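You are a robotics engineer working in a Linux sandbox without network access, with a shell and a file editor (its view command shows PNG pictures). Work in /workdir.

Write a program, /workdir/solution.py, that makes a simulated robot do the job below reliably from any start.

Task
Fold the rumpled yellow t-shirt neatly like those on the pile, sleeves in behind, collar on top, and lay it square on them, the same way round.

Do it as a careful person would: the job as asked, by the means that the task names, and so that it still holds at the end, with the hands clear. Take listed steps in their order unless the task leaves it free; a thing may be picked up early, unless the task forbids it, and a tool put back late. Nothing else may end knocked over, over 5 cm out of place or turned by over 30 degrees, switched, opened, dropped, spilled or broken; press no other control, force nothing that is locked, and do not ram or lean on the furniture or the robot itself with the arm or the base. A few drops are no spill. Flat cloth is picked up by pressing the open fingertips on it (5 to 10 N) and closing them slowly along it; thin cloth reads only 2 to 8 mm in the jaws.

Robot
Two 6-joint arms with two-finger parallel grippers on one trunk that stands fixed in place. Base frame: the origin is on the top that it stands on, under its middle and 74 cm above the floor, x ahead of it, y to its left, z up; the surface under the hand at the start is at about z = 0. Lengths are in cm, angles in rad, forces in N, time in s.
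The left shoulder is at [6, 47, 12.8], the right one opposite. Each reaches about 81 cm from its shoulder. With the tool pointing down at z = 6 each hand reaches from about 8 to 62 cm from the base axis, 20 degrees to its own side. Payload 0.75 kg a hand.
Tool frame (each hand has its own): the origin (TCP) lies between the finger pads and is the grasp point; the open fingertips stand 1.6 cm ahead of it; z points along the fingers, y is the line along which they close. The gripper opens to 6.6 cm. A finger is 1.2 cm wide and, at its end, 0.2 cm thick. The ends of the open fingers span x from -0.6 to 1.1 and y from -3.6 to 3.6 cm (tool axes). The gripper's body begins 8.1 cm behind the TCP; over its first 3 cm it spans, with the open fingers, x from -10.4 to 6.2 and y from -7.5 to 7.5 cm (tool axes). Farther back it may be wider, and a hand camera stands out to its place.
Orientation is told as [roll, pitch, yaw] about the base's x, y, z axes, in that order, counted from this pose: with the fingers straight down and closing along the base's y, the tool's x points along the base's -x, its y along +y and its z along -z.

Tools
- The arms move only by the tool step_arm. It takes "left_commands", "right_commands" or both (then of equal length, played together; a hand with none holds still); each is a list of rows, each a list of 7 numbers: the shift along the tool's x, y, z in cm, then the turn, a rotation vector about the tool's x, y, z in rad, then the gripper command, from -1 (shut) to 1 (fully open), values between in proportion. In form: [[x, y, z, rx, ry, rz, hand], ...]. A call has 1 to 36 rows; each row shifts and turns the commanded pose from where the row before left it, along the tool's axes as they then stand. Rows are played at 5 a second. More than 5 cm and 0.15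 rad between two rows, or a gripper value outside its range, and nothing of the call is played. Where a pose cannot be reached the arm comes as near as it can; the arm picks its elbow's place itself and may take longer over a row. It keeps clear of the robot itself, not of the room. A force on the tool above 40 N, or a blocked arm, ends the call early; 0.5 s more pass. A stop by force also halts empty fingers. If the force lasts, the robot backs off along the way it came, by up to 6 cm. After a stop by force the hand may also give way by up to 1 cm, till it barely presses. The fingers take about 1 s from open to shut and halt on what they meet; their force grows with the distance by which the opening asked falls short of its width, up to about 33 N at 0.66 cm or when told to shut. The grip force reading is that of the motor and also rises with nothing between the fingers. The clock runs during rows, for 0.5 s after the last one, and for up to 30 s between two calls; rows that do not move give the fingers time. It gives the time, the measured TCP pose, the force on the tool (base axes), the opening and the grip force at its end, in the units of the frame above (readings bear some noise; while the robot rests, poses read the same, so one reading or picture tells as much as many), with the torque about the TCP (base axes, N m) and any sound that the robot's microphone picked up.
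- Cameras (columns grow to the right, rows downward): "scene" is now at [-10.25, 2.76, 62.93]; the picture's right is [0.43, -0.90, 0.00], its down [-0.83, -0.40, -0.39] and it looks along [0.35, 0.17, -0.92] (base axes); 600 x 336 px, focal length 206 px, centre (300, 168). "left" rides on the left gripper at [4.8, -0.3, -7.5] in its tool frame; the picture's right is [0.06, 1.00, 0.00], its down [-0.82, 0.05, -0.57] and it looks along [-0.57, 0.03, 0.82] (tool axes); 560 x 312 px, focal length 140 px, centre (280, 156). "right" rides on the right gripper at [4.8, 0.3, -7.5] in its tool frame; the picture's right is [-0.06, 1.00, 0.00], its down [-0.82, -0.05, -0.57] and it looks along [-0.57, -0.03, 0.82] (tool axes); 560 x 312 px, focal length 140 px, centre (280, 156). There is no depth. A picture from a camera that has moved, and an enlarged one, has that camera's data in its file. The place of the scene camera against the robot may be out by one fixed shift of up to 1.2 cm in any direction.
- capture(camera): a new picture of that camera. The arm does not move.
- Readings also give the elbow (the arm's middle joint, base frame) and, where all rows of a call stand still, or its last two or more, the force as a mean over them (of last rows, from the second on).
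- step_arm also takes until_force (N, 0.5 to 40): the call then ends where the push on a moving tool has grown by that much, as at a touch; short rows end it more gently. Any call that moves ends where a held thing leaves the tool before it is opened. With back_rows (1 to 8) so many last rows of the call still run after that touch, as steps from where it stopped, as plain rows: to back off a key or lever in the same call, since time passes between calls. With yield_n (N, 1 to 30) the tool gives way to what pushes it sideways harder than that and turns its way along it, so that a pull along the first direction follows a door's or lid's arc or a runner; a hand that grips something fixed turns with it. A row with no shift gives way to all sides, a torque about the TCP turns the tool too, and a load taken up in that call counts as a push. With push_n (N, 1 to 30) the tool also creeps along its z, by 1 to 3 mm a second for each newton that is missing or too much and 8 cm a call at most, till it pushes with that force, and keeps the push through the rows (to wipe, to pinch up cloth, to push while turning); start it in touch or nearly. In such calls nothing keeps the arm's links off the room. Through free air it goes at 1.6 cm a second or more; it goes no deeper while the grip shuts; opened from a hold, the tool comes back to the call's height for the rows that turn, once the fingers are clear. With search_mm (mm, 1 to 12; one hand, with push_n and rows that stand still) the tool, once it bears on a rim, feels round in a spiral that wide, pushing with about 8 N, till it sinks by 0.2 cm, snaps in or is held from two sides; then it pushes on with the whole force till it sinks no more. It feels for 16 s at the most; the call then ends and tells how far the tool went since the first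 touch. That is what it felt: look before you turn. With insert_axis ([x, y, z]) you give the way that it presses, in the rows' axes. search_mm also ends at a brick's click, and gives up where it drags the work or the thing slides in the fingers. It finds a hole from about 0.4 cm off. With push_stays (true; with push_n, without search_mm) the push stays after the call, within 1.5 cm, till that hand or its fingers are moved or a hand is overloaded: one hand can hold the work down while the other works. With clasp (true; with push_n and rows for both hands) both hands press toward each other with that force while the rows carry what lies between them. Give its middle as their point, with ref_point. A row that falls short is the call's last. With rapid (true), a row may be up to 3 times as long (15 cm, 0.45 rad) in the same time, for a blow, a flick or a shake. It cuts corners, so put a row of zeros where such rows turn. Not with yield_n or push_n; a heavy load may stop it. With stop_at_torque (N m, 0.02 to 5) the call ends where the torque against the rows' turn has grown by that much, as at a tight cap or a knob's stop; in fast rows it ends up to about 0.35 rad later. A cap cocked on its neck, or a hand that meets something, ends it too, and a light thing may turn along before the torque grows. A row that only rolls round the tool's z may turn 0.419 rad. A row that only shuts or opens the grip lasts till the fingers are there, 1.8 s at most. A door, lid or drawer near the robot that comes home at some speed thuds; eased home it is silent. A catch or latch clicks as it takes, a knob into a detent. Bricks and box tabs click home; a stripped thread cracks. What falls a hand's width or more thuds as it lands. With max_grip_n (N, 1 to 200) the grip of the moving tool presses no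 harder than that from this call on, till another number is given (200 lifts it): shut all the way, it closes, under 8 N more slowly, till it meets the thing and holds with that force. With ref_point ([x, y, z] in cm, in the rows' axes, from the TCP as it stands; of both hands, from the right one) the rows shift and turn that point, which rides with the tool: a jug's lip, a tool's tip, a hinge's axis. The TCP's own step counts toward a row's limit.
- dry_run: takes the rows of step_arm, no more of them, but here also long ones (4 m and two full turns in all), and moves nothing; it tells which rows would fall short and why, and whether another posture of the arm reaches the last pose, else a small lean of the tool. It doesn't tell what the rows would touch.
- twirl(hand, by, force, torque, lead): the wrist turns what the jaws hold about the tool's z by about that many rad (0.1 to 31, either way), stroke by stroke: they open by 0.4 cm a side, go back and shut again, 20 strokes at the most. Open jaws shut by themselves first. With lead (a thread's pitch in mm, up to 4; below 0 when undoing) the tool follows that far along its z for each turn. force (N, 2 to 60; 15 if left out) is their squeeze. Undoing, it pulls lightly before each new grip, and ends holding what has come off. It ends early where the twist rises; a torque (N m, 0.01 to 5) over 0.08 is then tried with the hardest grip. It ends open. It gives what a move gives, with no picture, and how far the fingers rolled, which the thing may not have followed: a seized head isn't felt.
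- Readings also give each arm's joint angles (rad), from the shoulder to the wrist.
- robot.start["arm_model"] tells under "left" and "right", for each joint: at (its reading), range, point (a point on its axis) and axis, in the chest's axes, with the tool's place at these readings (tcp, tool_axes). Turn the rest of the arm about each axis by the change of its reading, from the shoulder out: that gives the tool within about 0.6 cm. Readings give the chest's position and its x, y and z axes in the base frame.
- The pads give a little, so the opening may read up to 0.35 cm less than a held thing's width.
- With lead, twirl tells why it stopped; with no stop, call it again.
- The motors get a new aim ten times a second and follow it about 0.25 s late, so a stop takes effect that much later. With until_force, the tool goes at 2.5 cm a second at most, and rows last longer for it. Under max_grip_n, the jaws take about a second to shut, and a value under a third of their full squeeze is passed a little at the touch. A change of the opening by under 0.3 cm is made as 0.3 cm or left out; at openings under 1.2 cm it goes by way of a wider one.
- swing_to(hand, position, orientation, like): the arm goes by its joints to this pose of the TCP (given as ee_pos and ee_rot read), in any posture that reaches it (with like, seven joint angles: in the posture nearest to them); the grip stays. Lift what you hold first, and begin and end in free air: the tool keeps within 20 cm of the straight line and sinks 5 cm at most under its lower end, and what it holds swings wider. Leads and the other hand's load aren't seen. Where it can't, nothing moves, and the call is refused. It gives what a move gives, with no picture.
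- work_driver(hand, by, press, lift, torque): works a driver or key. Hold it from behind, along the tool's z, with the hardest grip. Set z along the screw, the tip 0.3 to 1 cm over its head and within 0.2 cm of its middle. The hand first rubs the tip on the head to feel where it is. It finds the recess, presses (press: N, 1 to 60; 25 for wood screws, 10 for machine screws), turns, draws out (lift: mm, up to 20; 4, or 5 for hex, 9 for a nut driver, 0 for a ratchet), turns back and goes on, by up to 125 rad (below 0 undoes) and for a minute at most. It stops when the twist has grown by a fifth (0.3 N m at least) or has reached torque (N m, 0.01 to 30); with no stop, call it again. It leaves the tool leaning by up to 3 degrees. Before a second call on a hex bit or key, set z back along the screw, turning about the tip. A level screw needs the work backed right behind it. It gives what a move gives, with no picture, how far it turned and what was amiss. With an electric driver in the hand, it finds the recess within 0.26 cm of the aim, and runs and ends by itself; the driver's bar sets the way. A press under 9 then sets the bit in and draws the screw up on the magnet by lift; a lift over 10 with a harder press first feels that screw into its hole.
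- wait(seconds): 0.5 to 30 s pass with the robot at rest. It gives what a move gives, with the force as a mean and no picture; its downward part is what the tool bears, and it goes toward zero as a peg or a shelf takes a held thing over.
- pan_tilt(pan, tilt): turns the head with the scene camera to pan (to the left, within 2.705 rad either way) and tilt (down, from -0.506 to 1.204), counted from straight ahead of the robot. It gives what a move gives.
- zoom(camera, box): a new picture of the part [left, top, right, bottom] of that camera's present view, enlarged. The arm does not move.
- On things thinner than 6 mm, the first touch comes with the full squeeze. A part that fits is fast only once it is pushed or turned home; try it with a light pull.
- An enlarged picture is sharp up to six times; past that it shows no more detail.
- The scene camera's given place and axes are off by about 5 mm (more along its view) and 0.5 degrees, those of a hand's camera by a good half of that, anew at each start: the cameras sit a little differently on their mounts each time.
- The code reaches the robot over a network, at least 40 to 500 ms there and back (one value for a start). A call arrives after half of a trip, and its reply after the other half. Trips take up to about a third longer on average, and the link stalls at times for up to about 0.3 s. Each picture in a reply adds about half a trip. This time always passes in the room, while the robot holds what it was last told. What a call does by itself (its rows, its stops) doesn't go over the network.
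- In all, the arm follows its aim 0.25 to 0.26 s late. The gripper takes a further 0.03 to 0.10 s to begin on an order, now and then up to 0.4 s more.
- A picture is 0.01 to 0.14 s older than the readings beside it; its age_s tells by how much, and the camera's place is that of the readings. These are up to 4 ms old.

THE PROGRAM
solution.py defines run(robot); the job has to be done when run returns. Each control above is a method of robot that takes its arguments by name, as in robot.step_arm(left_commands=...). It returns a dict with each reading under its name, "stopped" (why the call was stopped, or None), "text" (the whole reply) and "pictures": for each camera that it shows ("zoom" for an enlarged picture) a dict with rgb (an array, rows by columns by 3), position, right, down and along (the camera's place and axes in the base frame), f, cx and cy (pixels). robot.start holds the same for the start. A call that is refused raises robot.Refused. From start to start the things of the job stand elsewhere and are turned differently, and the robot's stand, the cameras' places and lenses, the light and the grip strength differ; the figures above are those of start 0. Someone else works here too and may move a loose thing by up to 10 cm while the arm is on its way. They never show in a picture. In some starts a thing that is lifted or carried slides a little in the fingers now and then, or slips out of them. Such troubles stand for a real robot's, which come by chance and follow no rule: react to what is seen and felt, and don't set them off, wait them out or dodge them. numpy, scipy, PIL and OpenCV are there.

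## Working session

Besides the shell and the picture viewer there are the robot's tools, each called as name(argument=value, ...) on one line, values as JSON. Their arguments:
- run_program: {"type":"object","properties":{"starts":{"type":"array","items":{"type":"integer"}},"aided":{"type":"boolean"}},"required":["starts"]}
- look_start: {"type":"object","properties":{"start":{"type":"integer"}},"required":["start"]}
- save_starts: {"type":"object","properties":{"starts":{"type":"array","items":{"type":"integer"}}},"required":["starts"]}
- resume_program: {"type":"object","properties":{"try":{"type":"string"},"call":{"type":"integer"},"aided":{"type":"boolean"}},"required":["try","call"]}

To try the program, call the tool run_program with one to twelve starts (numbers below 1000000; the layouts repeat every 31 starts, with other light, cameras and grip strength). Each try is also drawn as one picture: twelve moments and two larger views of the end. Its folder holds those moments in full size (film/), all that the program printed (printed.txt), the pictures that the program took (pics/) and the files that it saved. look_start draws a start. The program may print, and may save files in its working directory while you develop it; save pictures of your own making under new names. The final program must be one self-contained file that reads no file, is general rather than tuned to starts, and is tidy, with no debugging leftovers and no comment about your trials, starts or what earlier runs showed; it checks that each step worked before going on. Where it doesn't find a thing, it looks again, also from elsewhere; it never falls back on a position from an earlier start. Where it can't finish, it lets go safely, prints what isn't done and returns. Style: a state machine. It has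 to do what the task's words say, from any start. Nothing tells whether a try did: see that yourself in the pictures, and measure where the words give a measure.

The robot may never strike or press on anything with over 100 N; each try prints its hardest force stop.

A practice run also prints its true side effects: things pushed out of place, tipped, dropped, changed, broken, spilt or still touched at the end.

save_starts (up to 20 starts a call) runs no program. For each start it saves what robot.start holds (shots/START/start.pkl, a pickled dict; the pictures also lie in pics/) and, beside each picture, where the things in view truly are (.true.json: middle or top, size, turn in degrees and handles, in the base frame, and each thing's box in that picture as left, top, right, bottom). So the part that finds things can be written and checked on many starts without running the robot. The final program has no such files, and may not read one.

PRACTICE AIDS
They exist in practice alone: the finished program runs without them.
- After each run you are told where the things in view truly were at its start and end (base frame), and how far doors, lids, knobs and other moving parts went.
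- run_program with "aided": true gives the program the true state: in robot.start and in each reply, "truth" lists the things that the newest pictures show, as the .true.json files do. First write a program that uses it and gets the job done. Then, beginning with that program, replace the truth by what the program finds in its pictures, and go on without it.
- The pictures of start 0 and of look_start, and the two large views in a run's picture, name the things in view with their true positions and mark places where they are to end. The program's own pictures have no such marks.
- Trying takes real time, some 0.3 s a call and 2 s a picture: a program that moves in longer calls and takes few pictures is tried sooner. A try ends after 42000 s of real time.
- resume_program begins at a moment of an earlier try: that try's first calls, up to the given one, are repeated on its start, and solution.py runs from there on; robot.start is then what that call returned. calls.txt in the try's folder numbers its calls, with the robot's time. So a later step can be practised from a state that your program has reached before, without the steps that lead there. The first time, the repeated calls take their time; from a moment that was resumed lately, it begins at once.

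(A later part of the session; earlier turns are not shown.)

```bash
cd /workdir; cat src/c_vision.py src/d_pattern.py
```

```text
# ---------------------------------------------------------------- pictures

class View:
    """One picture with its camera, put right by a shift and a small turn of the camera."""

    def __init__(self, picture, correction=np.zeros(6)):
        self.rgb = np.asarray(picture["rgb"])
        self.position = np.asarray(picture["position"], float) + correction[:3]
        self.axes = np.array([picture[key] for key in ("right", "down", "along")], float).T @ turn(correction[3:])
        self.f = float(picture["f"])
        self.centre = np.array([picture["cx"], picture["cy"]], float)

    def pixel(self, points):
        local = (np.asarray(points, float) - self.position) @ self.axes
        return self.centre + self.f * local[..., :2] / np.maximum(local[..., 2:], 1e-3)

    def ray(self, pixels):
        return unit(at_height((np.asarray(pixels, float) - self.centre) / self.f, 1.0) @ self.axes.T)

    def on_plane(self, pixels, point, normal):
        rays = self.ray(pixels)
        return self.position + rays * (((point - self.position) @ normal) / (rays @ normal))[..., None]

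    def sample(self, image, points):
        """The values of an image of this view at a 2-D array of points in the room."""
        where = np.clip(self.pixel(points) - 0.5, -1e4, 1e4).astype(np.float32)
        return cv2.remap(image, where[..., 0], where[..., 1], cv2.INTER_LINEAR)

    def covered_by(self, corners):
        """The pixels inside the convex hull of some points in the room."""
        mask = np.zeros(self.rgb.shape[:2], np.uint8)
        if ((corners - self.position) @ self.axes[:, 2]).min() > 1:
            cv2.fillConvexPoly(mask, cv2.convexHull(np.round(self.pixel(corners) - 0.5).astype(np.int32)), 1)
        return mask > 0


class Grid:
    """A raster over a rectangle of a plane; rows run along the first coordinate."""

    def __init__(self, low, high, per_cm):
        self.low, self.per_cm = np.asarray(low, float), per_cm
        self.shape = tuple(np.ceil((np.asarray(high) - self.low) * per_cm).astype(int))

    def points(self, cells=None):
        if cells is None:
            cells = np.stack(np.indices(self.shape), -1)
        return self.low + cells / self.per_cm

    def cells(self, points):
        return (np.asarray(points, float)[..., :2] - self.low) * self.per_cm

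    def filled(self, polygon):
        mask = np.zeros(self.shape, np.uint8)
        cv2.fillPoly(mask, [np.round(16 * self.cells(polygon)[:, ::-1]).astype(np.int32)], 1, shift=4)
        return mask > 0


class Region:
    """A patch of a plane, with its outline and the signed distance from it (negative inside)."""

    def __init__(self, grid, mask):
        self.grid, self.mask = grid, mask
        inside = mask.astype(np.uint8)
        outer = cv2.distanceTransform(1 - inside, cv2.DIST_L2, cv2.DIST_MASK_PRECISE)
        inner = cv2.distanceTransform(inside, cv2.DIST_L2, cv2.DIST_MASK_PRECISE)
        self.field = cv2.GaussianBlur(np.where(mask, 0.5 - inner, outer - 0.5) / grid.per_cm, (0, 0), 0.8)
        contour = max(cv2.findContours(inside, cv2.RETR_EXTERNAL, cv2.CHAIN_APPROX_NONE)[0], key=len)
        self.outline = resampled(grid.points(contour[:, 0, ::-1]), 0.25)
        self.area = mask.sum() / grid.per_cm ** 2
        self.centre = grid.points(np.argwhere(mask).mean(0))

    def distance(self, points):
        cells = self.grid.cells(points)
        held = np.clip(cells, 0, np.array(self.grid.shape) - 1.001)
        whole = held.astype(int)
        i, j = whole[..., 0], whole[..., 1]
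        a, b = held[..., 0] - i, held[..., 1] - j
        field = self.field
        return ((field[i, j] * (1 - b) + field[i, j + 1] * b) * (1 - a)
                + (field[i + 1, j] * (1 - b) + field[i + 1, j + 1] * b) * a
                + np.abs(cells - held).sum(-1) / self.grid.per_cm)

    def nearest_edge(self, point):
        return self.outline[np.linalg.norm(self.outline - point, axis=1).argmin()]


def resampled(polygon, spacing):
    """Evenly spaced points round a closed polygon."""
    closed = np.vstack([polygon, polygon[:1]])
    along = np.concatenate([[0], np.cumsum(np.linalg.norm(np.diff(closed, axis=0), axis=1))])
    marks = np.linspace(0, along[-1], max(3, round(along[-1] / spacing)), endpoint=False)
    return np.stack([np.interp(marks, along, closed[:, k]) for k in (0, 1)], -1)


def yellow(rgb):
    """The pixels of the cloth's colour, in light and in shade."""
    red, green, blue = cv2.split(cv2.GaussianBlur(rgb.astype(np.float32), (0, 0), 0.8))
    return ((np.minimum(red, 1.25 * green) - blue > 0.27 * red + 5) & (green < 1.13 * red) & (green > 0.48 * red))


def opened(mask, size):
    kernel = cv2.getStructuringElement(cv2.MORPH_ELLIPSE, (size, size))
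    return cv2.morphologyEx(mask.astype(np.uint8), cv2.MORPH_OPEN, kernel) > 0


def widened(mask, size):
    return cv2.dilate(mask.astype(np.uint8), cv2.getStructuringElement(cv2.MORPH_ELLIPSE, (size, size))) > 0


def patches(mask, least=1):
    """The connected parts of a mask with their holes filled, the largest first."""
    contours = cv2.findContours(mask.astype(np.uint8), cv2.RETR_EXTERNAL, cv2.CHAIN_APPROX_NONE)[0]
    return [cv2.drawContours(np.zeros(mask.shape, np.uint8), [contour], -1, 1, cv2.FILLED) > 0
            for contour in sorted(contours, key=cv2.contourArea, reverse=True) if cv2.contourArea(contour) >= least]


# ---------------------------------------------------------------- the shirt's pattern

# Half of the flat shirt's outline (cm): u from its middle line, v from its hem.
NECK, COLLAR_TIP, COLLAR_FOOT = (0.0, 43.0), (5.6, 44.0), (7.0, 43.0)
SHOULDER_TIP, CUFF_TOP, CUFF_FOOT = (13.2, 40.3), (24.5, 33.0), (18.8, 24.5)
ARMPIT, HEM_CORNER = (15.3, 26.0), (15.3, 0.0)
HALF_OUTLINE = np.array([NECK, COLLAR_TIP, COLLAR_FOOT, SHOULDER_TIP, CUFF_TOP, CUFF_FOOT, ARMPIT, HEM_CORNER])
OUTLINE = np.vstack([HALF_OUTLINE, HALF_OUTLINE[:0:-1] * (-1, 1)])
MIDDLE = np.array([0.0, 22.0])
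PATTERN_GRID = Grid((-45, -20), (45, 65), 4)
PATTERN = Region(PATTERN_GRID, PATTERN_GRID.filled(OUTLINE))
KNOTS = np.array([(u, v) for u in (-15, 0, 15) for v in (0, 14, 28, 42)] + [(-24, 30), (24, 30)], float)


def mirrored(points, crease):
    """Points reflected in a crease, given as the angle of its outward normal and its offset."""
    normal = direction(crease[0])
    return points - 2 * (points @ normal - crease[1])[..., None] * normal


def beyond(points, crease):
    return points @ direction(crease[0]) - crease[1]


class Fit:
    """The pattern laid on a silhouette: placed, slightly warped and folded along at most one crease."""

    def __init__(self, silhouette, frame, crease):
        self.silhouette, self.frame, self.crease = silhouette, frame, crease
        self.warp = np.zeros_like(KNOTS)
        self.edge = silhouette.outline[::4]
        self.rim = resampled(OUTLINE, 1.5)
        self.rigid_error = self.error = math.inf

    def _shift(self, local):
        weights = np.exp(-((local[..., None, :] - KNOTS) ** 2).sum(-1) / (2 * 9.0 ** 2))
        return weights @ self.warp / (weights.sum(-1, keepdims=True) + 0.05)

    def unfolded(self, local):
        local = np.asarray(local, float)
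        return self.frame.world(local + self._shift(local))

    def world(self, local):
        points = self.unfolded(local)
        if self.crease is None:
            return points
        return np.where(beyond(points, self.crease)[..., None] > 0, mirrored(points, self.crease), points)

    def _pattern_distance(self, points):
        local = self.frame.local(points)
        return PATTERN.distance(local - self._shift(local - self._shift(local)))

    def gaps(self):
        """How far the silhouette's edge is from the pattern's, and the pattern is outside it."""
        off_edge = self._pattern_distance(self.edge)
        if self.crease is not None:
            off_edge = np.minimum(off_edge, self._pattern_distance(mirrored(self.edge, self.crease)))
            off_edge = np.maximum(off_edge, beyond(self.edge, self.crease))
        return np.concatenate([off_edge, np.maximum(self.silhouette.distance(self.world(self.rim)), 0)])

    def refine(self, warped):
        def residuals(values):
            self.frame = Frame(values[:2], values[2])
            if self.crease is not None:
                self.crease = values[3:5]
            if warped:
                self.warp = values[5:].reshape(-1, 2)
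            return np.concatenate([self.gaps(), 0.3 * self.warp.ravel()])

        start = [*self.frame.origin, self.frame.angle, *((0, 0) if self.crease is None else self.crease)]
        start = np.concatenate([start, self.warp.ravel() if warped else []])
        scale = np.concatenate([[1, 1, 0.04, 0.03, 1], np.ones(len(start) - 5)])
        best = least_squares(lambda step: residuals(start + step * scale), np.zeros(len(start)),
                             loss="soft_l1", f_scale=0.7, max_nfev=25).x
        residuals(start + best * scale)
        self.error = float(np.sqrt(np.mean(np.minimum(np.abs(self.gaps()), 4) ** 2)))
        if not warped:
            self.rigid_error = self.error
        return self

    def lies_single(self, local, margin):
        """Whether no other part of the shirt lies within margin of a point of the pattern."""
        if self.crease is None:
            return True
        point = self.unfolded(local)
        return bool(self._pattern_distance(mirrored(point, self.crease)) > margin)


def likely_creases(silhouette):
    """The long straight stretches of the silhouette's hull."""
    hull = cv2.convexHull(silhouette.outline.astype(np.float32))
    corners = cv2.approxPolyDP(hull, 1.6, True)[:, 0].astype(float)
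    creases = []
    for start, end in zip(corners, np.roll(corners, -1, 0)):
        normal = unit([end[1] - start[1], start[0] - end[0]])
        normal *= np.sign((start - silhouette.centre) @ normal)
        if np.linalg.norm(end - start) > 13:
            creases.append(np.array([heading(normal), start @ normal]))
    return creases


def rough_frames(silhouette, crease, count):
    """The best few placings of the pattern from a coarse search."""
    edge, rim = resampled(silhouette.outline, 4.0), resampled(OUTLINE, 5.0) - MIDDLE
    span = 6 if crease is None else 15
    steps = np.arange(-span, span + 1, 2.5)
    middles = silhouette.centre + np.stack(np.meshgrid(steps, steps), -1).reshape(-1, 1, 2)
    found = []
    for angle in np.radians(np.arange(0, 360, 10)):
        frame = Frame((0, 0), angle)
        off_edge = PATTERN.distance(frame.local(edge - middles) + MIDDLE)
        laid = middles + frame.world(rim)
        if crease is not None:
            off_edge = np.minimum(off_edge, PATTERN.distance(frame.local(mirrored(edge, crease) - middles) + MIDDLE))
            off_edge = np.maximum(off_edge, beyond(edge, crease))
            laid = np.where(beyond(laid, crease)[..., None] > 0, mirrored(laid, crease), laid)
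        cost = np.minimum(np.abs(off_edge), 4).mean(1) + np.clip(silhouette.distance(laid), 0, 4).mean(1)
        found.append((cost.min(), Frame(middles[cost.argmin(), 0] - frame.world(MIDDLE), angle)))
    dips = [entry for k, entry in enumerate(found) if entry[0] <= min(found[k - 1][0], found[(k + 1) % 36][0])]
    return [frame for _, frame in sorted(dips, key=lambda entry: entry[0])[:count]]


def fit_pattern(silhouette):
    """The ways in which the shirt, flat or folded once, explains a silhouette; the best first."""
    fits = [Fit(silhouette, frame, crease).refine(False)
            for crease in [None] + likely_creases(silhouette) for frame in rough_frames(silhouette, crease, 3)]
    fits.sort(key=lambda fit: fit.rigid_error)
    chosen = fits[:4] + [fit for fit in fits[4:] if fit.crease is None][:1]
    return sorted((fit.refine(True) for fit in chosen), key=lambda fit: fit.error + fit.rigid_error)


class Body:
    """The trunk of a shirt that lies spread out, fitted without regard to the sleeves."""

    HEM = np.array([(u, 0.0) for u in np.linspace(-8, 8, 7)])
    FLANKS = np.array([(u, v) for u in (-15.3, 15.3) for v in np.linspace(7, 21, 7)])
    TOP = np.array([(u, np.interp(abs(u), *HALF_OUTLINE[:4].T)) for u in np.linspace(-11, 11, 15)])
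    RIM = np.vstack([HEM, FLANKS, TOP])

    def __init__(self, silhouette, guess):
        def residuals(values):
            self.frame = Frame(values[:2], values[2] / 20)
            self.strain = values[3:] / 20
            return np.concatenate([silhouette.distance(self.world(self.RIM)), 0.8 * values[3:]])

        best = least_squares(residuals, np.array([*guess.origin, 20 * guess.angle, 0, 0, 0]),
                             loss="soft_l1", f_scale=0.5, diff_step=1e-3)
        self.error = float(np.sqrt(np.mean(residuals(best.x)[:len(self.RIM)] ** 2)))

    def world(self, local):
        across, along, shear = self.strain
        return self.frame.world(np.asarray(local, float) @ np.array([[1 + across, shear], [0, 1 + along]]))


def tips_of(silhouette, depth=3.0):
    """The corners of a silhouette, as (index on its outline, inward direction, sharpness)."""
    outline = silhouette.outline
    step = round(depth / 0.25)
    before, after = np.roll(outline, step, 0) - outline, np.roll(outline, -step, 0) - outline
    inwards = unit(unit(before) + unit(after))
    sharpness = np.where(silhouette.distance(outline + 0.5 * (before + after)) < 0,
                         math.pi - np.arccos(np.clip((unit(before) * unit(after)).sum(1), -1, 1)), 0)
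    return [(k, inwards[k], float(sharpness[k])) for k in range(len(outline))
            if sharpness[k] > 0.5 and sharpness[k] >= np.roll(sharpness, step - k)[:2 * step + 1].max()]


def likely_hems(silhouette):
    """Straight edges between two corners that may be the hem: (doubt, frame, width), the best first."""
    outline, found = silhouette.outline, []
    corners = [index for index, _, sharpness in tips_of(silhouette) if sharpness > 0.6]
    for first, second in itertools.permutations(corners, 2):
        ring = np.roll(outline, -first, 0)
        last = (second - first) % len(outline)
        width = np.linalg.norm(ring[last] - ring[0])
        if not 23 < width < 36 or 0.25 * last > 1.3 * width:
            continue
        frame = Frame((ring[0] + ring[last]) / 2, heading(ring[last] - ring[0]) + math.pi / 2)
        if frame.local(silhouette.centre)[1] < 0:
            frame = Frame(frame.origin, frame.angle + math.pi)
        ring = frame.local(ring)
        doubt = ((width - 30.8) / 2.5) ** 2 + (np.abs(ring[:last, 1]).mean() / 0.9) ** 2
        doubt += excess((34 - ring[:, 1].max()) / 4) + excess((ring[:, 1].max() - 47) / 2)
        for corner, way in ((0, -1), (last, 1)):
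            flank = (ring[(corner + way * np.arange(12, 76)) % len(ring)] - ring[corner]) * (-np.sign(ring[corner, 0]), 1)
            slant = np.median(np.arctan2(flank[:, 0], flank[:, 1]))
            doubt += (slant / (0.21 if slant < 0 else 0.49)) ** 2 + np.abs(flank @ direction(-slant)).mean() ** 2
        found.append((float(doubt), frame, float(width)))
    return sorted(found, key=lambda entry: entry[0])
```

```bash
cd /workdir; cat src/e_room.py src/f_plan.py src/g_hands.py
```

```text
# ---------------------------------------------------------------- the camera, the pile and the table

TABLE_GRID = Grid((-30, -70), (75, 70), 2)
CLOTH_HEIGHT = 0.5


def fingertip_pixel(view, backdrop, tip, axes):
    """Where the end of the shut fingers shows against the backdrop, or None."""
    expected = view.pixel(tip)
    along = unit(expected - view.pixel(tip - 4 * axes[:, 2]))
    per_cm = view.f / np.linalg.norm(tip - view.position)
    pixels = np.stack(np.indices(view.rgb.shape[:2])[::-1], -1) + 0.5
    before = backdrop.sample(backdrop.rgb, view.position + 50 * view.ray(pixels))
    ratio = ((cv2.GaussianBlur(view.rgb, (0, 0), 1.5) + 8.0) / (before + 8.0)).min(-1)
    ratio = np.clip(200 * ratio, 0, 200).astype(np.uint8)
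    near = np.linalg.norm(pixels - expected, axis=-1) < 5 * per_cm
    if near.sum() < 100:
        return None
    limit = cv2.threshold(ratio[near], 0, 1, cv2.THRESH_OTSU)[0]
    fingers = patches(opened(near & (ratio <= limit), 5), per_cm ** 2)
    if not fingers:
        return None
    found = pixels[fingers[0]]
    reach = found @ along
    end = found[reach > reach.max() - 0.35 * per_cm].mean(0)
    end += along * (reach.max() - end @ along)
    return end if np.linalg.norm(end - expected) < 4 * per_cm else None


def camera_correction(sightings):
    """The shift and turn of the scene camera that best explain (picture, point, pixel) sightings."""
    def residuals(correction):
        misses = []
        for picture, point, pixel in sightings:
            view = View(picture, correction)
            misses.append((view.pixel(point) - pixel) * np.linalg.norm(point - view.position) / view.f / 0.35)
        return np.concatenate(misses)

    spread = np.array([1.0, 1.0, 1.0, 0.012, 0.012, 0.012])
    best = least_squares(lambda x: np.concatenate([residuals(x * spread), x]), np.zeros(6),
                         loss="soft_l1", f_scale=1.5).x * spread
    return best, float(np.median(np.linalg.norm(residuals(best).reshape(-1, 2), axis=1)) * 0.35)


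class Pile:
    """The stack of folded shirts; its frame lies in the middle of the top one."""

    HALF_SIZE = np.array([9.2, 11.2])
    PRINT = np.array([0.0, -4.8])
    HEIGHT = 6.2

    def __init__(self, frame):
        self.frame = frame

    def corners(self, margin=0.0, height=HEIGHT):
        ring = self.frame.world(np.array([(1, 1), (-1, 1), (-1, -1), (1, -1)]) * (self.HALF_SIZE + margin))
        return np.vstack([at_height(ring, height), at_height(ring, 0.0)])

    def distance(self, points):
        return box_distance(self.frame.local(points), self.HALF_SIZE + 0.5)


def top_of_pile(view):
    """The yellow patches at the pile's height that bear a print: (cloth, print) pairs of regions."""
    grid = Grid(TABLE_GRID.low, (75, 70), 5)
    cloth = view.sample(255 * yellow(view.rgb).astype(np.uint8), at_height(grid.points(), Pile.HEIGHT)) > 127
    colours = view.sample(view.rgb, at_height(grid.points(), Pile.HEIGHT))
    found = []
    for patch in patches(cloth, 200 * grid.per_cm ** 2):
        marks = opened(patch & ~cloth & (colours.max(-1) > 0.4 * np.median(colours[patch & cloth][:, 0])), 7)
        marks = patches(widened(marks, 9), 35 * grid.per_cm ** 2)
        if marks:
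            found.append((Region(grid, patch), Region(grid, marks[0])))
    return sorted(found, key=lambda pair: -pair[1].area)


def fit_pile(view, cloth, mark):
    """Fits the top shirt's edges that face away from the camera, with the print off its middle."""
    along = np.linspace(-0.7, 0.7, 12)[:, None]
    outwards = np.repeat([(1, 0), (-1, 0), (0, -1), (0, 1)], len(along), axis=0)
    rim = (outwards + np.tile(along, (4, 1)) * outwards[:, ::-1]) * (Pile.HALF_SIZE - (0.3, 0.4))

    def residuals(values):
        frame = Frame(values[:2], values[2] / 10)
        gaps = cloth.distance(frame.world(rim))
        hides_side = ((rim - frame.local(view.position)) * outwards).sum(-1) > 2
        gaps = np.where(hides_side, gaps, np.maximum(gaps, 0) + 0.1 * np.minimum(gaps, 0))
        return np.concatenate([gaps, np.tile(frame.local(mark.centre) - Pile.PRINT, 12)])

    starts = [np.array([*Frame(mark.centre, angle).world(-Pile.PRINT), 10 * angle])
              for angle in np.radians(np.arange(0, 360, 6))]
    start = min(starts, key=lambda values: np.minimum(np.abs(residuals(values)), 3).sum())
    best = least_squares(residuals, start, loss="cauchy", f_scale=0.6, diff_step=1e-3)
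    return Pile(Frame(best.x[:2], wrapped(best.x[2] / 10))), float(np.abs(best.fun).mean())


class Table:
    """How far a point is from the table's edge and from the things that stand on it."""

    def __init__(self, view):
        floor = at_height(TABLE_GRID.points(), 0.0)
        cloth = widened(view.sample(255 * yellow(view.rgb).astype(np.uint8), floor) > 0, 9)
        tone = np.log(cv2.medianBlur(view.sample(view.rgb, floor), 5) + 6.0)
        change = tone - np.median(tone[widened(cloth, 21) & ~cloth], axis=0)
        light = change.mean(-1)
        hue = np.linalg.norm(change - light[..., None], axis=-1)
        bare = patches(opened((np.abs(light + 0.2) < 0.8) & (hue < 0.12 - 0.1 * np.minimum(light, 0)), 5))[0]
        top = TABLE_GRID.filled(cv2.convexHull(TABLE_GRID.points()[bare].astype(np.float32))[:, 0])
        things = opened(top & ~bare & ~cloth, 9)
        things |= np.linalg.norm(floor, axis=-1) < POST_FOOT_RADIUS
        for shoulder in SHOULDER.values():
            things |= np.linalg.norm(floor[..., :2] - shoulder[:2], axis=-1) < ARM_FOOT_RADIUS
        self.top, self.things = Region(TABLE_GRID, top), Region(TABLE_GRID, things)


class Sight:
    """The shirt as one close-up shows it."""

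    def __init__(self, view, silhouette):
        self.view, self.silhouette = view, silhouette
        points = silhouette.grid.points()
        colours = view.sample(view.rgb, at_height(points, CLOTH_HEIGHT))
        lit = colours.max(-1) > 0.4 * np.median(colours[silhouette.mask][:, 0])
        self.print = points[opened((silhouette.field < -0.7) & ~yellow(colours) & lit, 7)]

    def print_area(self, frame):
        """How much of the print shows on the chest of a shirt whose hem is the frame's origin."""
        return float((box_distance(frame.local(self.print) - (0, 28), (9, 9)) < 0).sum()) / self.silhouette.grid.per_cm ** 2


class Eyes:
    """The scene camera and what it has shown of the pile and the table."""

    PAN, TILT = 0.0, 1.2

    def __init__(self, robot):
        self.robot = robot
        self.correction = np.zeros(6)
        self.overview = self.pile = self.table = None

    def turn_head(self, pan=PAN, tilt=TILT):
        self.robot.pan_tilt(pan=pan, tilt=tilt)

    def capture(self):
        self.overview = View(self.robot.capture(camera="scene")["pictures"]["scene"], self.correction)
        return self.overview

    def enlarge(self, points, margin):
        """The raw picture of the part of the view that holds these points."""
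        around = np.reshape(points, (-1, 1, 3)) + margin * np.array([(1, 1, 0), (1, -1, 0), (-1, 1, 0), (-1, -1, 0)])
        pixels = self.overview.pixel(around.reshape(-1, 3))
        size = np.array(self.overview.rgb.shape[1::-1])
        low = np.clip(pixels.min(0), 0, size - 20)
        high = np.clip(pixels.max(0), low + 20, size)
        return self.robot.zoom(camera="scene", box=[*low.tolist(), *high.tolist()])["pictures"]["zoom"]

    def close_up(self, points, margin):
        return View(self.enlarge(points, margin), self.correction)

    def find_pile(self):
        """Looks for the pile in the newest overview; keeps the last sighting if it is covered."""
        found = [fit_pile(self.overview, *pair) for pair in top_of_pile(self.overview)]
        pile, error = min(found, key=lambda entry: entry[1], default=(None, math.inf))
        if error < 0.8:
            self.pile = pile
        return error < 0.8

    def _cloth(self, view, grid):
        mask = yellow(view.rgb) & ~view.covered_by(self.pile.corners(1.2))
        mask = view.sample(255 * mask.astype(np.uint8), at_height(grid.points(), CLOTH_HEIGHT)) > 127
        return patches(opened(mask, 3), 30 * grid.per_cm ** 2)

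    def find_shirt(self):
        """The shirt beside the pile, or None if the newest overview does not show it."""
        rough = self._cloth(self.overview, TABLE_GRID)
        if not rough:
            return None
        points = TABLE_GRID.points()[rough[0]]
        view = self.close_up(at_height(points[::7], 0.0), 4)
        grid = Grid(points.min(0) - 8, points.max(0) + 8, 6)
        fine = self._cloth(view, grid)
        return Sight(view, Region(grid, fine[0])) if fine else None


# ---------------------------------------------------------------- planning

TWISTS = np.radians(np.arange(-140, 141, 5))
TILTS = np.radians(np.arange(-30, 51, 5))
LEANS = turn([(0, 0, 0)] + [angle * at_height(direction(azimuth), 0.0) for angle in np.radians(np.arange(12, 100, 12))
                            for azimuth in np.radians(np.arange(0, 360, 20))])


def pose_costs(side, point, axes, pile, partner=None):
    """How awkward poses are: out of reach, or near the post, the pile, the table or the other hand."""
    span, bend, forearm = arm_posture(side, point + 1.0 * UP, axes)
    roll = np.arctan2((forearm * axes[..., 1]).sum(-1), -(forearm * axes[..., 0]).sum(-1))
    cost = 8 * excess(span - WRIST_REACH + 0.5) + 100 * excess(bend - WRIST_BEND + 0.08)
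    sideways = unit(np.cross(UP, forearm))
    droop = (np.cross(sideways, forearm) * axes[..., 2]).sum(-1)
    cost += 30 * excess(0.3 - droop) + 30 * excess(np.abs(roll) - 2.5)
    hull = point + np.swapaxes(axes @ GRIPPER_HULL.T, -1, -2)
    arm = (point - HAND * axes[..., 2])[..., None, :] - forearm[..., None, :] * np.array([[0], [9], [18]])
    cost += excess(3 - post_distance(hull).min(-1)) + excess(7 - post_distance(arm).min(-1))
    cost += excess(1 - hull[..., 2].min(-1))
    if pile.distance(point) < 25 and point[2] < 25:
        cost += excess(2 - np.maximum(pile.distance(hull), hull[..., 2] - Pile.HEIGHT).min(-1))
    if partner is not None:
        middle = (point[:2] + partner[:2]) / 2
        cost += excess(((hull[..., :2] - middle) @ unit(partner[:2] - middle)).max(-1) + 2.5)
    return cost + (1.0 if point[2] < 10 else 0.3) * (1 + axes[..., 2, 2]) + (point[2] < 10) * 2 * axes[..., 2, 1] ** 2


class Pinch:
    """Where the fingers are to pinch, and the heading of the line along which they close."""

    def __init__(self, point, closing, height=0.3, strictness=4.0):
        self.point, self.closing, self.strictness = at_height(point, height), closing, strictness


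class Plan:
    """Poses for one hand or two along legs of points, so that the cloth in the fingers is twisted little.

    A hand starts with a Pinch or from the pose in which it holds cloth already. A leg gives each
    hand an array of points.
    """

    def __init__(self, pile, starts, legs, twist_cost=1.0):
        sides = list(starts)
        first = {side: start.point if isinstance(start, Pinch) else start[0] for side, start in starts.items()}
        lines = {side: np.vstack([first[side]] + [leg[side] for leg in legs]) for side in sides}
        ends = np.cumsum([0] + [len(leg[sides[0]]) for leg in legs])
        keys = sorted({*ends, *((a + b) // 2 for a, b in zip(ends, ends[1:]) if b - a > 4)})
        across = lines[sides[0]] - lines[sides[-1]]
        turns = np.unwrap(np.arctan2(across[:, 1], across[:, 0]))[keys]
        self.cost, poses = 0.0, {}
        for side in sides:
            partners = lines[OTHER[side]][keys] if len(sides) == 2 else [None] * len(keys)
            cost, axes = self._key_axes(pile, side, starts[side], lines[side][keys], partners, turns, twist_cost)
            self.cost += cost
            every = Slerp(keys, Rotation.from_matrix(axes))(np.arange(ends[-1] + 1)).as_matrix() if legs else axes
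            poses[side] = list(zip(lines[side], every))
        self.starts = {side: poses[side][0] for side in sides}
        self.legs = [{side: poses[side][a + 1:b + 1] for side in sides} for a, b in zip(ends, ends[1:])]

    @staticmethod
    def _key_axes(pile, side, start, points, partners, turns, twist_cost):
        yaws = [bearing(side, point) + TWISTS for point in points]
        options = [LEANS @ tool_axes(yaw[:, None], 0.0) for yaw in yaws]
        if isinstance(start, Pinch):
            options[0] = tool_axes(yaws[0][:, None], TILTS)
            total = start.strictness * wrapped(yaws[0] + math.pi / 2 - start.closing, math.pi) ** 2
        else:
            yaws[0] = np.array([bearing(side, points[0]) + wrapped(yaw_of(start[1]) - bearing(side, points[0]))])
            options[0], total = start[1][None, None], np.zeros(1)
        costs = [pose_costs(side, *stop) for stop in zip(points, options, itertools.repeat(pile), partners)]
        if isinstance(start, Pinch):
            total += costs[0].min(1) + 0.15 * TWISTS ** 2
        came_from = []
        for k in range(1, len(points)):
            twist = yaws[k] - yaws[k - 1][:, None]
            step = total[:, None] + twist_cost * (twist - turns[k] + turns[k - 1]) ** 2 + 50 * excess(np.abs(twist) - 2)
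            came_from.append(step.argmin(0))
            total = step.min(0) + costs[k].min(1) + 0.05 * TWISTS ** 2
        chosen = [total.argmin()]
        for links in reversed(came_from):
            chosen.insert(0, links[chosen[0]])
        axes = []
        for index, option, cost in zip(chosen, options, costs):
            change = 0.7 * ((option[index][..., 2] - axes[-1][:, 2]) ** 2).sum(-1) if axes else 0
            axes.append(option[index, (cost[index] + change).argmin()])
        return float(total.min()), np.array(axes)


def lay_points(frame, spot, length, drag, end_height=1.5, base=0.0):
    """The way of a hand that lays hanging cloth of this length along the frame's v and ends on spot."""
    share = np.linspace(0, 1, 9)
    places = frame.world(np.array(spot) - np.outer((length + drag) * (1 - share), (0, 1)))
    return at_height(places, base + end_height + (length + 1.5 - end_height) * (1 - share ** 1.35))


def lift_points(starts, ends, count=6):
    """Ways on which two hands rise early, turn about each other and keep the cloth between them spread."""
    share = np.linspace(0, 1, count + 1)[1:]
    first, last = (pair["left"] - pair["right"] for pair in (starts, ends))
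    angles = heading(first) + share ** 1.5 * wrapped(heading(last) - heading(first))
    spans = np.interp(share, (0, 1), (np.linalg.norm(first[:2]), np.linalg.norm(last[:2])))
    start, end = sum(starts.values()) / 2, sum(ends.values()) / 2
    middles = start + (end - start) * np.stack([share ** 1.5, share ** 1.5, 1 - (1 - share) ** 2], -1)
    return {side: middles + at_height(SIGN[side] * spans[:, None] / 2 * direction(angles), 0.0) for side in SIDES}


def arch_points(start, end, rise):
    """The way of a hand that folds cloth over from start to end."""
    angles = np.linspace(0, math.pi, 11)[1:, None]
    height = rise * np.linalg.norm((end - start)[:2]) / 2
    return start + (end - start) * (1 - np.cos(angles)) / 2 + height * np.sin(angles) * UP


def reach_cost(side, points, height=0.0):
    """How awkward it is for a hand to work above these points of the table."""
    shoulder = SHOULDER[side][:2]
    offset = points - shoulder
    distance = np.linalg.norm(offset, axis=-1)
    stretch = np.hypot(distance, max(height - 13, 0)) - 0.5 * min(height, 12)
    post = (POST_FOOT + (POST_TOP - POST_FOOT) * (height + 8) / POST_TOP[2])[:2] - shoulder
    share = np.clip(offset @ post / distance ** 2, 0, 1)
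    gap = np.linalg.norm(share[..., None] * offset - post, axis=-1)
    behind = (share < 1) & (SIGN[side] * (offset[..., 0] * post[1] - offset[..., 1] * post[0]) > 0)
    return (0.01 * excess(stretch - 56) + 0.5 * excess(stretch - 69) + 0.1 * excess(21 - distance)
            + 0.3 * excess(np.where(behind, 10 + gap, 10 - gap)))


class Floor:
    """Finds places on the table where cloth lies free and in view, and the hands are at ease."""

    def __init__(self, eyes):
        points = TABLE_GRID.points()
        shadow = eyes.overview.on_plane(eyes.overview.pixel(eyes.pile.corners()), np.zeros(3), UP)[:, :2]
        hidden = Region(TABLE_GRID, TABLE_GRID.filled(cv2.convexHull(shadow.astype(np.float32))[:, 0]))
        things = np.minimum(eyes.table.things.field, eyes.pile.distance(points))
        self.crowding = (excess(2 - things) + 0.1 * excess(6 - things) + 0.5 * excess(2.5 - hidden.field)
                         + 0.6 * excess(eyes.table.top.field + 2) + 0.05 * excess(eyes.table.top.field + 6))
        middles = points[eyes.table.top.mask]
        self.middles = middles[(np.abs(middles[:, 1]) < 45) & (middles[:, 0] > -5) & (middles % 1.5 == 0).all(1)]

    def best_frame(self, footprint, reaches, angles):
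        """The cost and frame for a footprint; reaches lists (side, point, height) that a hand has to get to."""
        best = (math.inf, None)
        for angle in angles:
            frame = Frame((0, 0), angle)
            origins = self.middles - frame.world(footprint.mean(0))
            cells = np.clip(np.round(TABLE_GRID.cells(origins[:, None] + frame.world(footprint))).astype(int),
                            0, np.array(TABLE_GRID.shape) - 1)
            costs = self.crowding[cells[..., 0], cells[..., 1]]
            costs = 2 * costs.mean(1) + 0.2 * costs.max(1) + 0.01 * np.linalg.norm(self.middles - (20, 0), axis=1)
            for side, point, height in reaches:
                costs += reach_cost(side, origins + frame.world(point), height)
            best = min(best, (float(costs.min()), Frame(origins[costs.argmin()], angle)), key=lambda entry: entry[0])
        return best


def lattice(us, vs):
    return np.array([(u, v) for u in us for v in vs], float)


def around(angle, spread, step=10):
    return angle + np.radians(np.arange(-spread, spread + 1, step))


# ---------------------------------------------------------------- handling cloth

class Hands:
    """Pinches cloth, carries it and lets go of it."""

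    TRAVEL_HEIGHT, HOVER_HEIGHT = 13.0, 2.6
    REST = {side: outward(side, (33, 47 * SIGN[side], 24), 0.0) for side in SIDES}

    def __init__(self, arms):
        self.arms = arms

    def _route(self, side, point, axes):
        """A way to a pose above the things on the table, turning the wrist the way that is free."""
        start, start_axes = self.arms.aim[side]
        start = at_height(start, max(start[2], self.TRAVEL_HEIGHT))
        end = at_height(point, max(point[2], self.TRAVEL_HEIGHT))
        middle = (start + end) / 2
        middle[0] = max(middle[0], min(20.0, 34.0 - abs(middle[1])))
        twists = [wrapped(yaw_of(each) - bearing(side, place)) for place, each in ((start, start_axes), (end, axes))]
        lean = (lean_of(start_axes) + lean_of(axes)) / 2
        halfway = turn(lean) @ tool_axes(bearing(side, middle) + sum(twists) / 2, 0.0)
        return [(start, start_axes), (middle, halfway), (end, axes), (point, axes)]

    def go(self, poses, openings=None):
        self.arms.move({side: self._route(side, *pose) for side, pose in poses.items()}, openings=openings)

    def park(self, sides=SIDES):
        """Takes hands out of the camera's view, keeping most of their twist."""
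        poses = {}
        for side in sides:
            (point, axes), rest = self.arms.aim[side], self.REST[side][0]
            if np.linalg.norm(point - rest) > 1:
                twist = np.clip(wrapped(yaw_of(axes) - bearing(side, point)), -1.6, 1.6)
                poses[side] = rest, tool_axes(bearing(side, rest) + twist, 0.0)
        if poses:
            self.go(poses)

    def pinch(self, poses, opening, force=6.0):
        """Pinches the cloth at these poses; a hand that gets none tries once more, wider and harder."""
        arms = self.arms
        above = {side: point + self.HOVER_HEIGHT * UP for side, (point, _) in poses.items()}
        self.go({side: (above[side], axes) for side, (_, axes) in poses.items()}, dict.fromkeys(poses, opening))
        arms.settle(above, 0.5)
        arms.press_and_shut({side: point[2] + 0.5 for side, (point, _) in poses.items()}, force)
        empty = [side for side in poses if not arms.holds_cloth(side)]
        if empty:
            arms.move({side: [(above[side], None)] for side in empty}, openings=dict.fromkeys(empty, opening + 1), rest=4)
            arms.settle({side: above[side] for side in empty}, 0.5)
            arms.press_and_shut({side: poses[side][0][2] + 0.5 for side in empty}, force + 3)
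        if not all(arms.holds_cloth(side) for side in poses):
            raise Setback("the fingers caught no cloth")

    def carry(self, legs, speed, rest=0):
        """Takes the held cloth along legs of a plan and makes sure that it is still held."""
        self.arms.move({side: [pose for leg in legs for pose in leg[side]] for side in legs[0]}, speed=speed, rest=rest)
        if not all(self.arms.holds_cloth(side) for side in legs[0]):
            raise Setback("the cloth slipped out of the fingers")

    def let_go(self, sides, opening=3.5, sweep=(0.0, 0.0)):
        """Opens the fingers, sweeps them along the cloth if asked, and lifts them clear."""
        arms = self.arms
        arms.play({side: [(*arms.aim[side], opening)] * 2 for side in sides})
        ways = {}
        for side in sides:
            point, axes = arms.aim[side]
            swept = point + at_height(sweep, 0.0)
            ways[side] = [(swept, None), (swept + 3 * UP - 2 * axes[:, 2], None)]
        arms.move(ways, speed=2.0)
```

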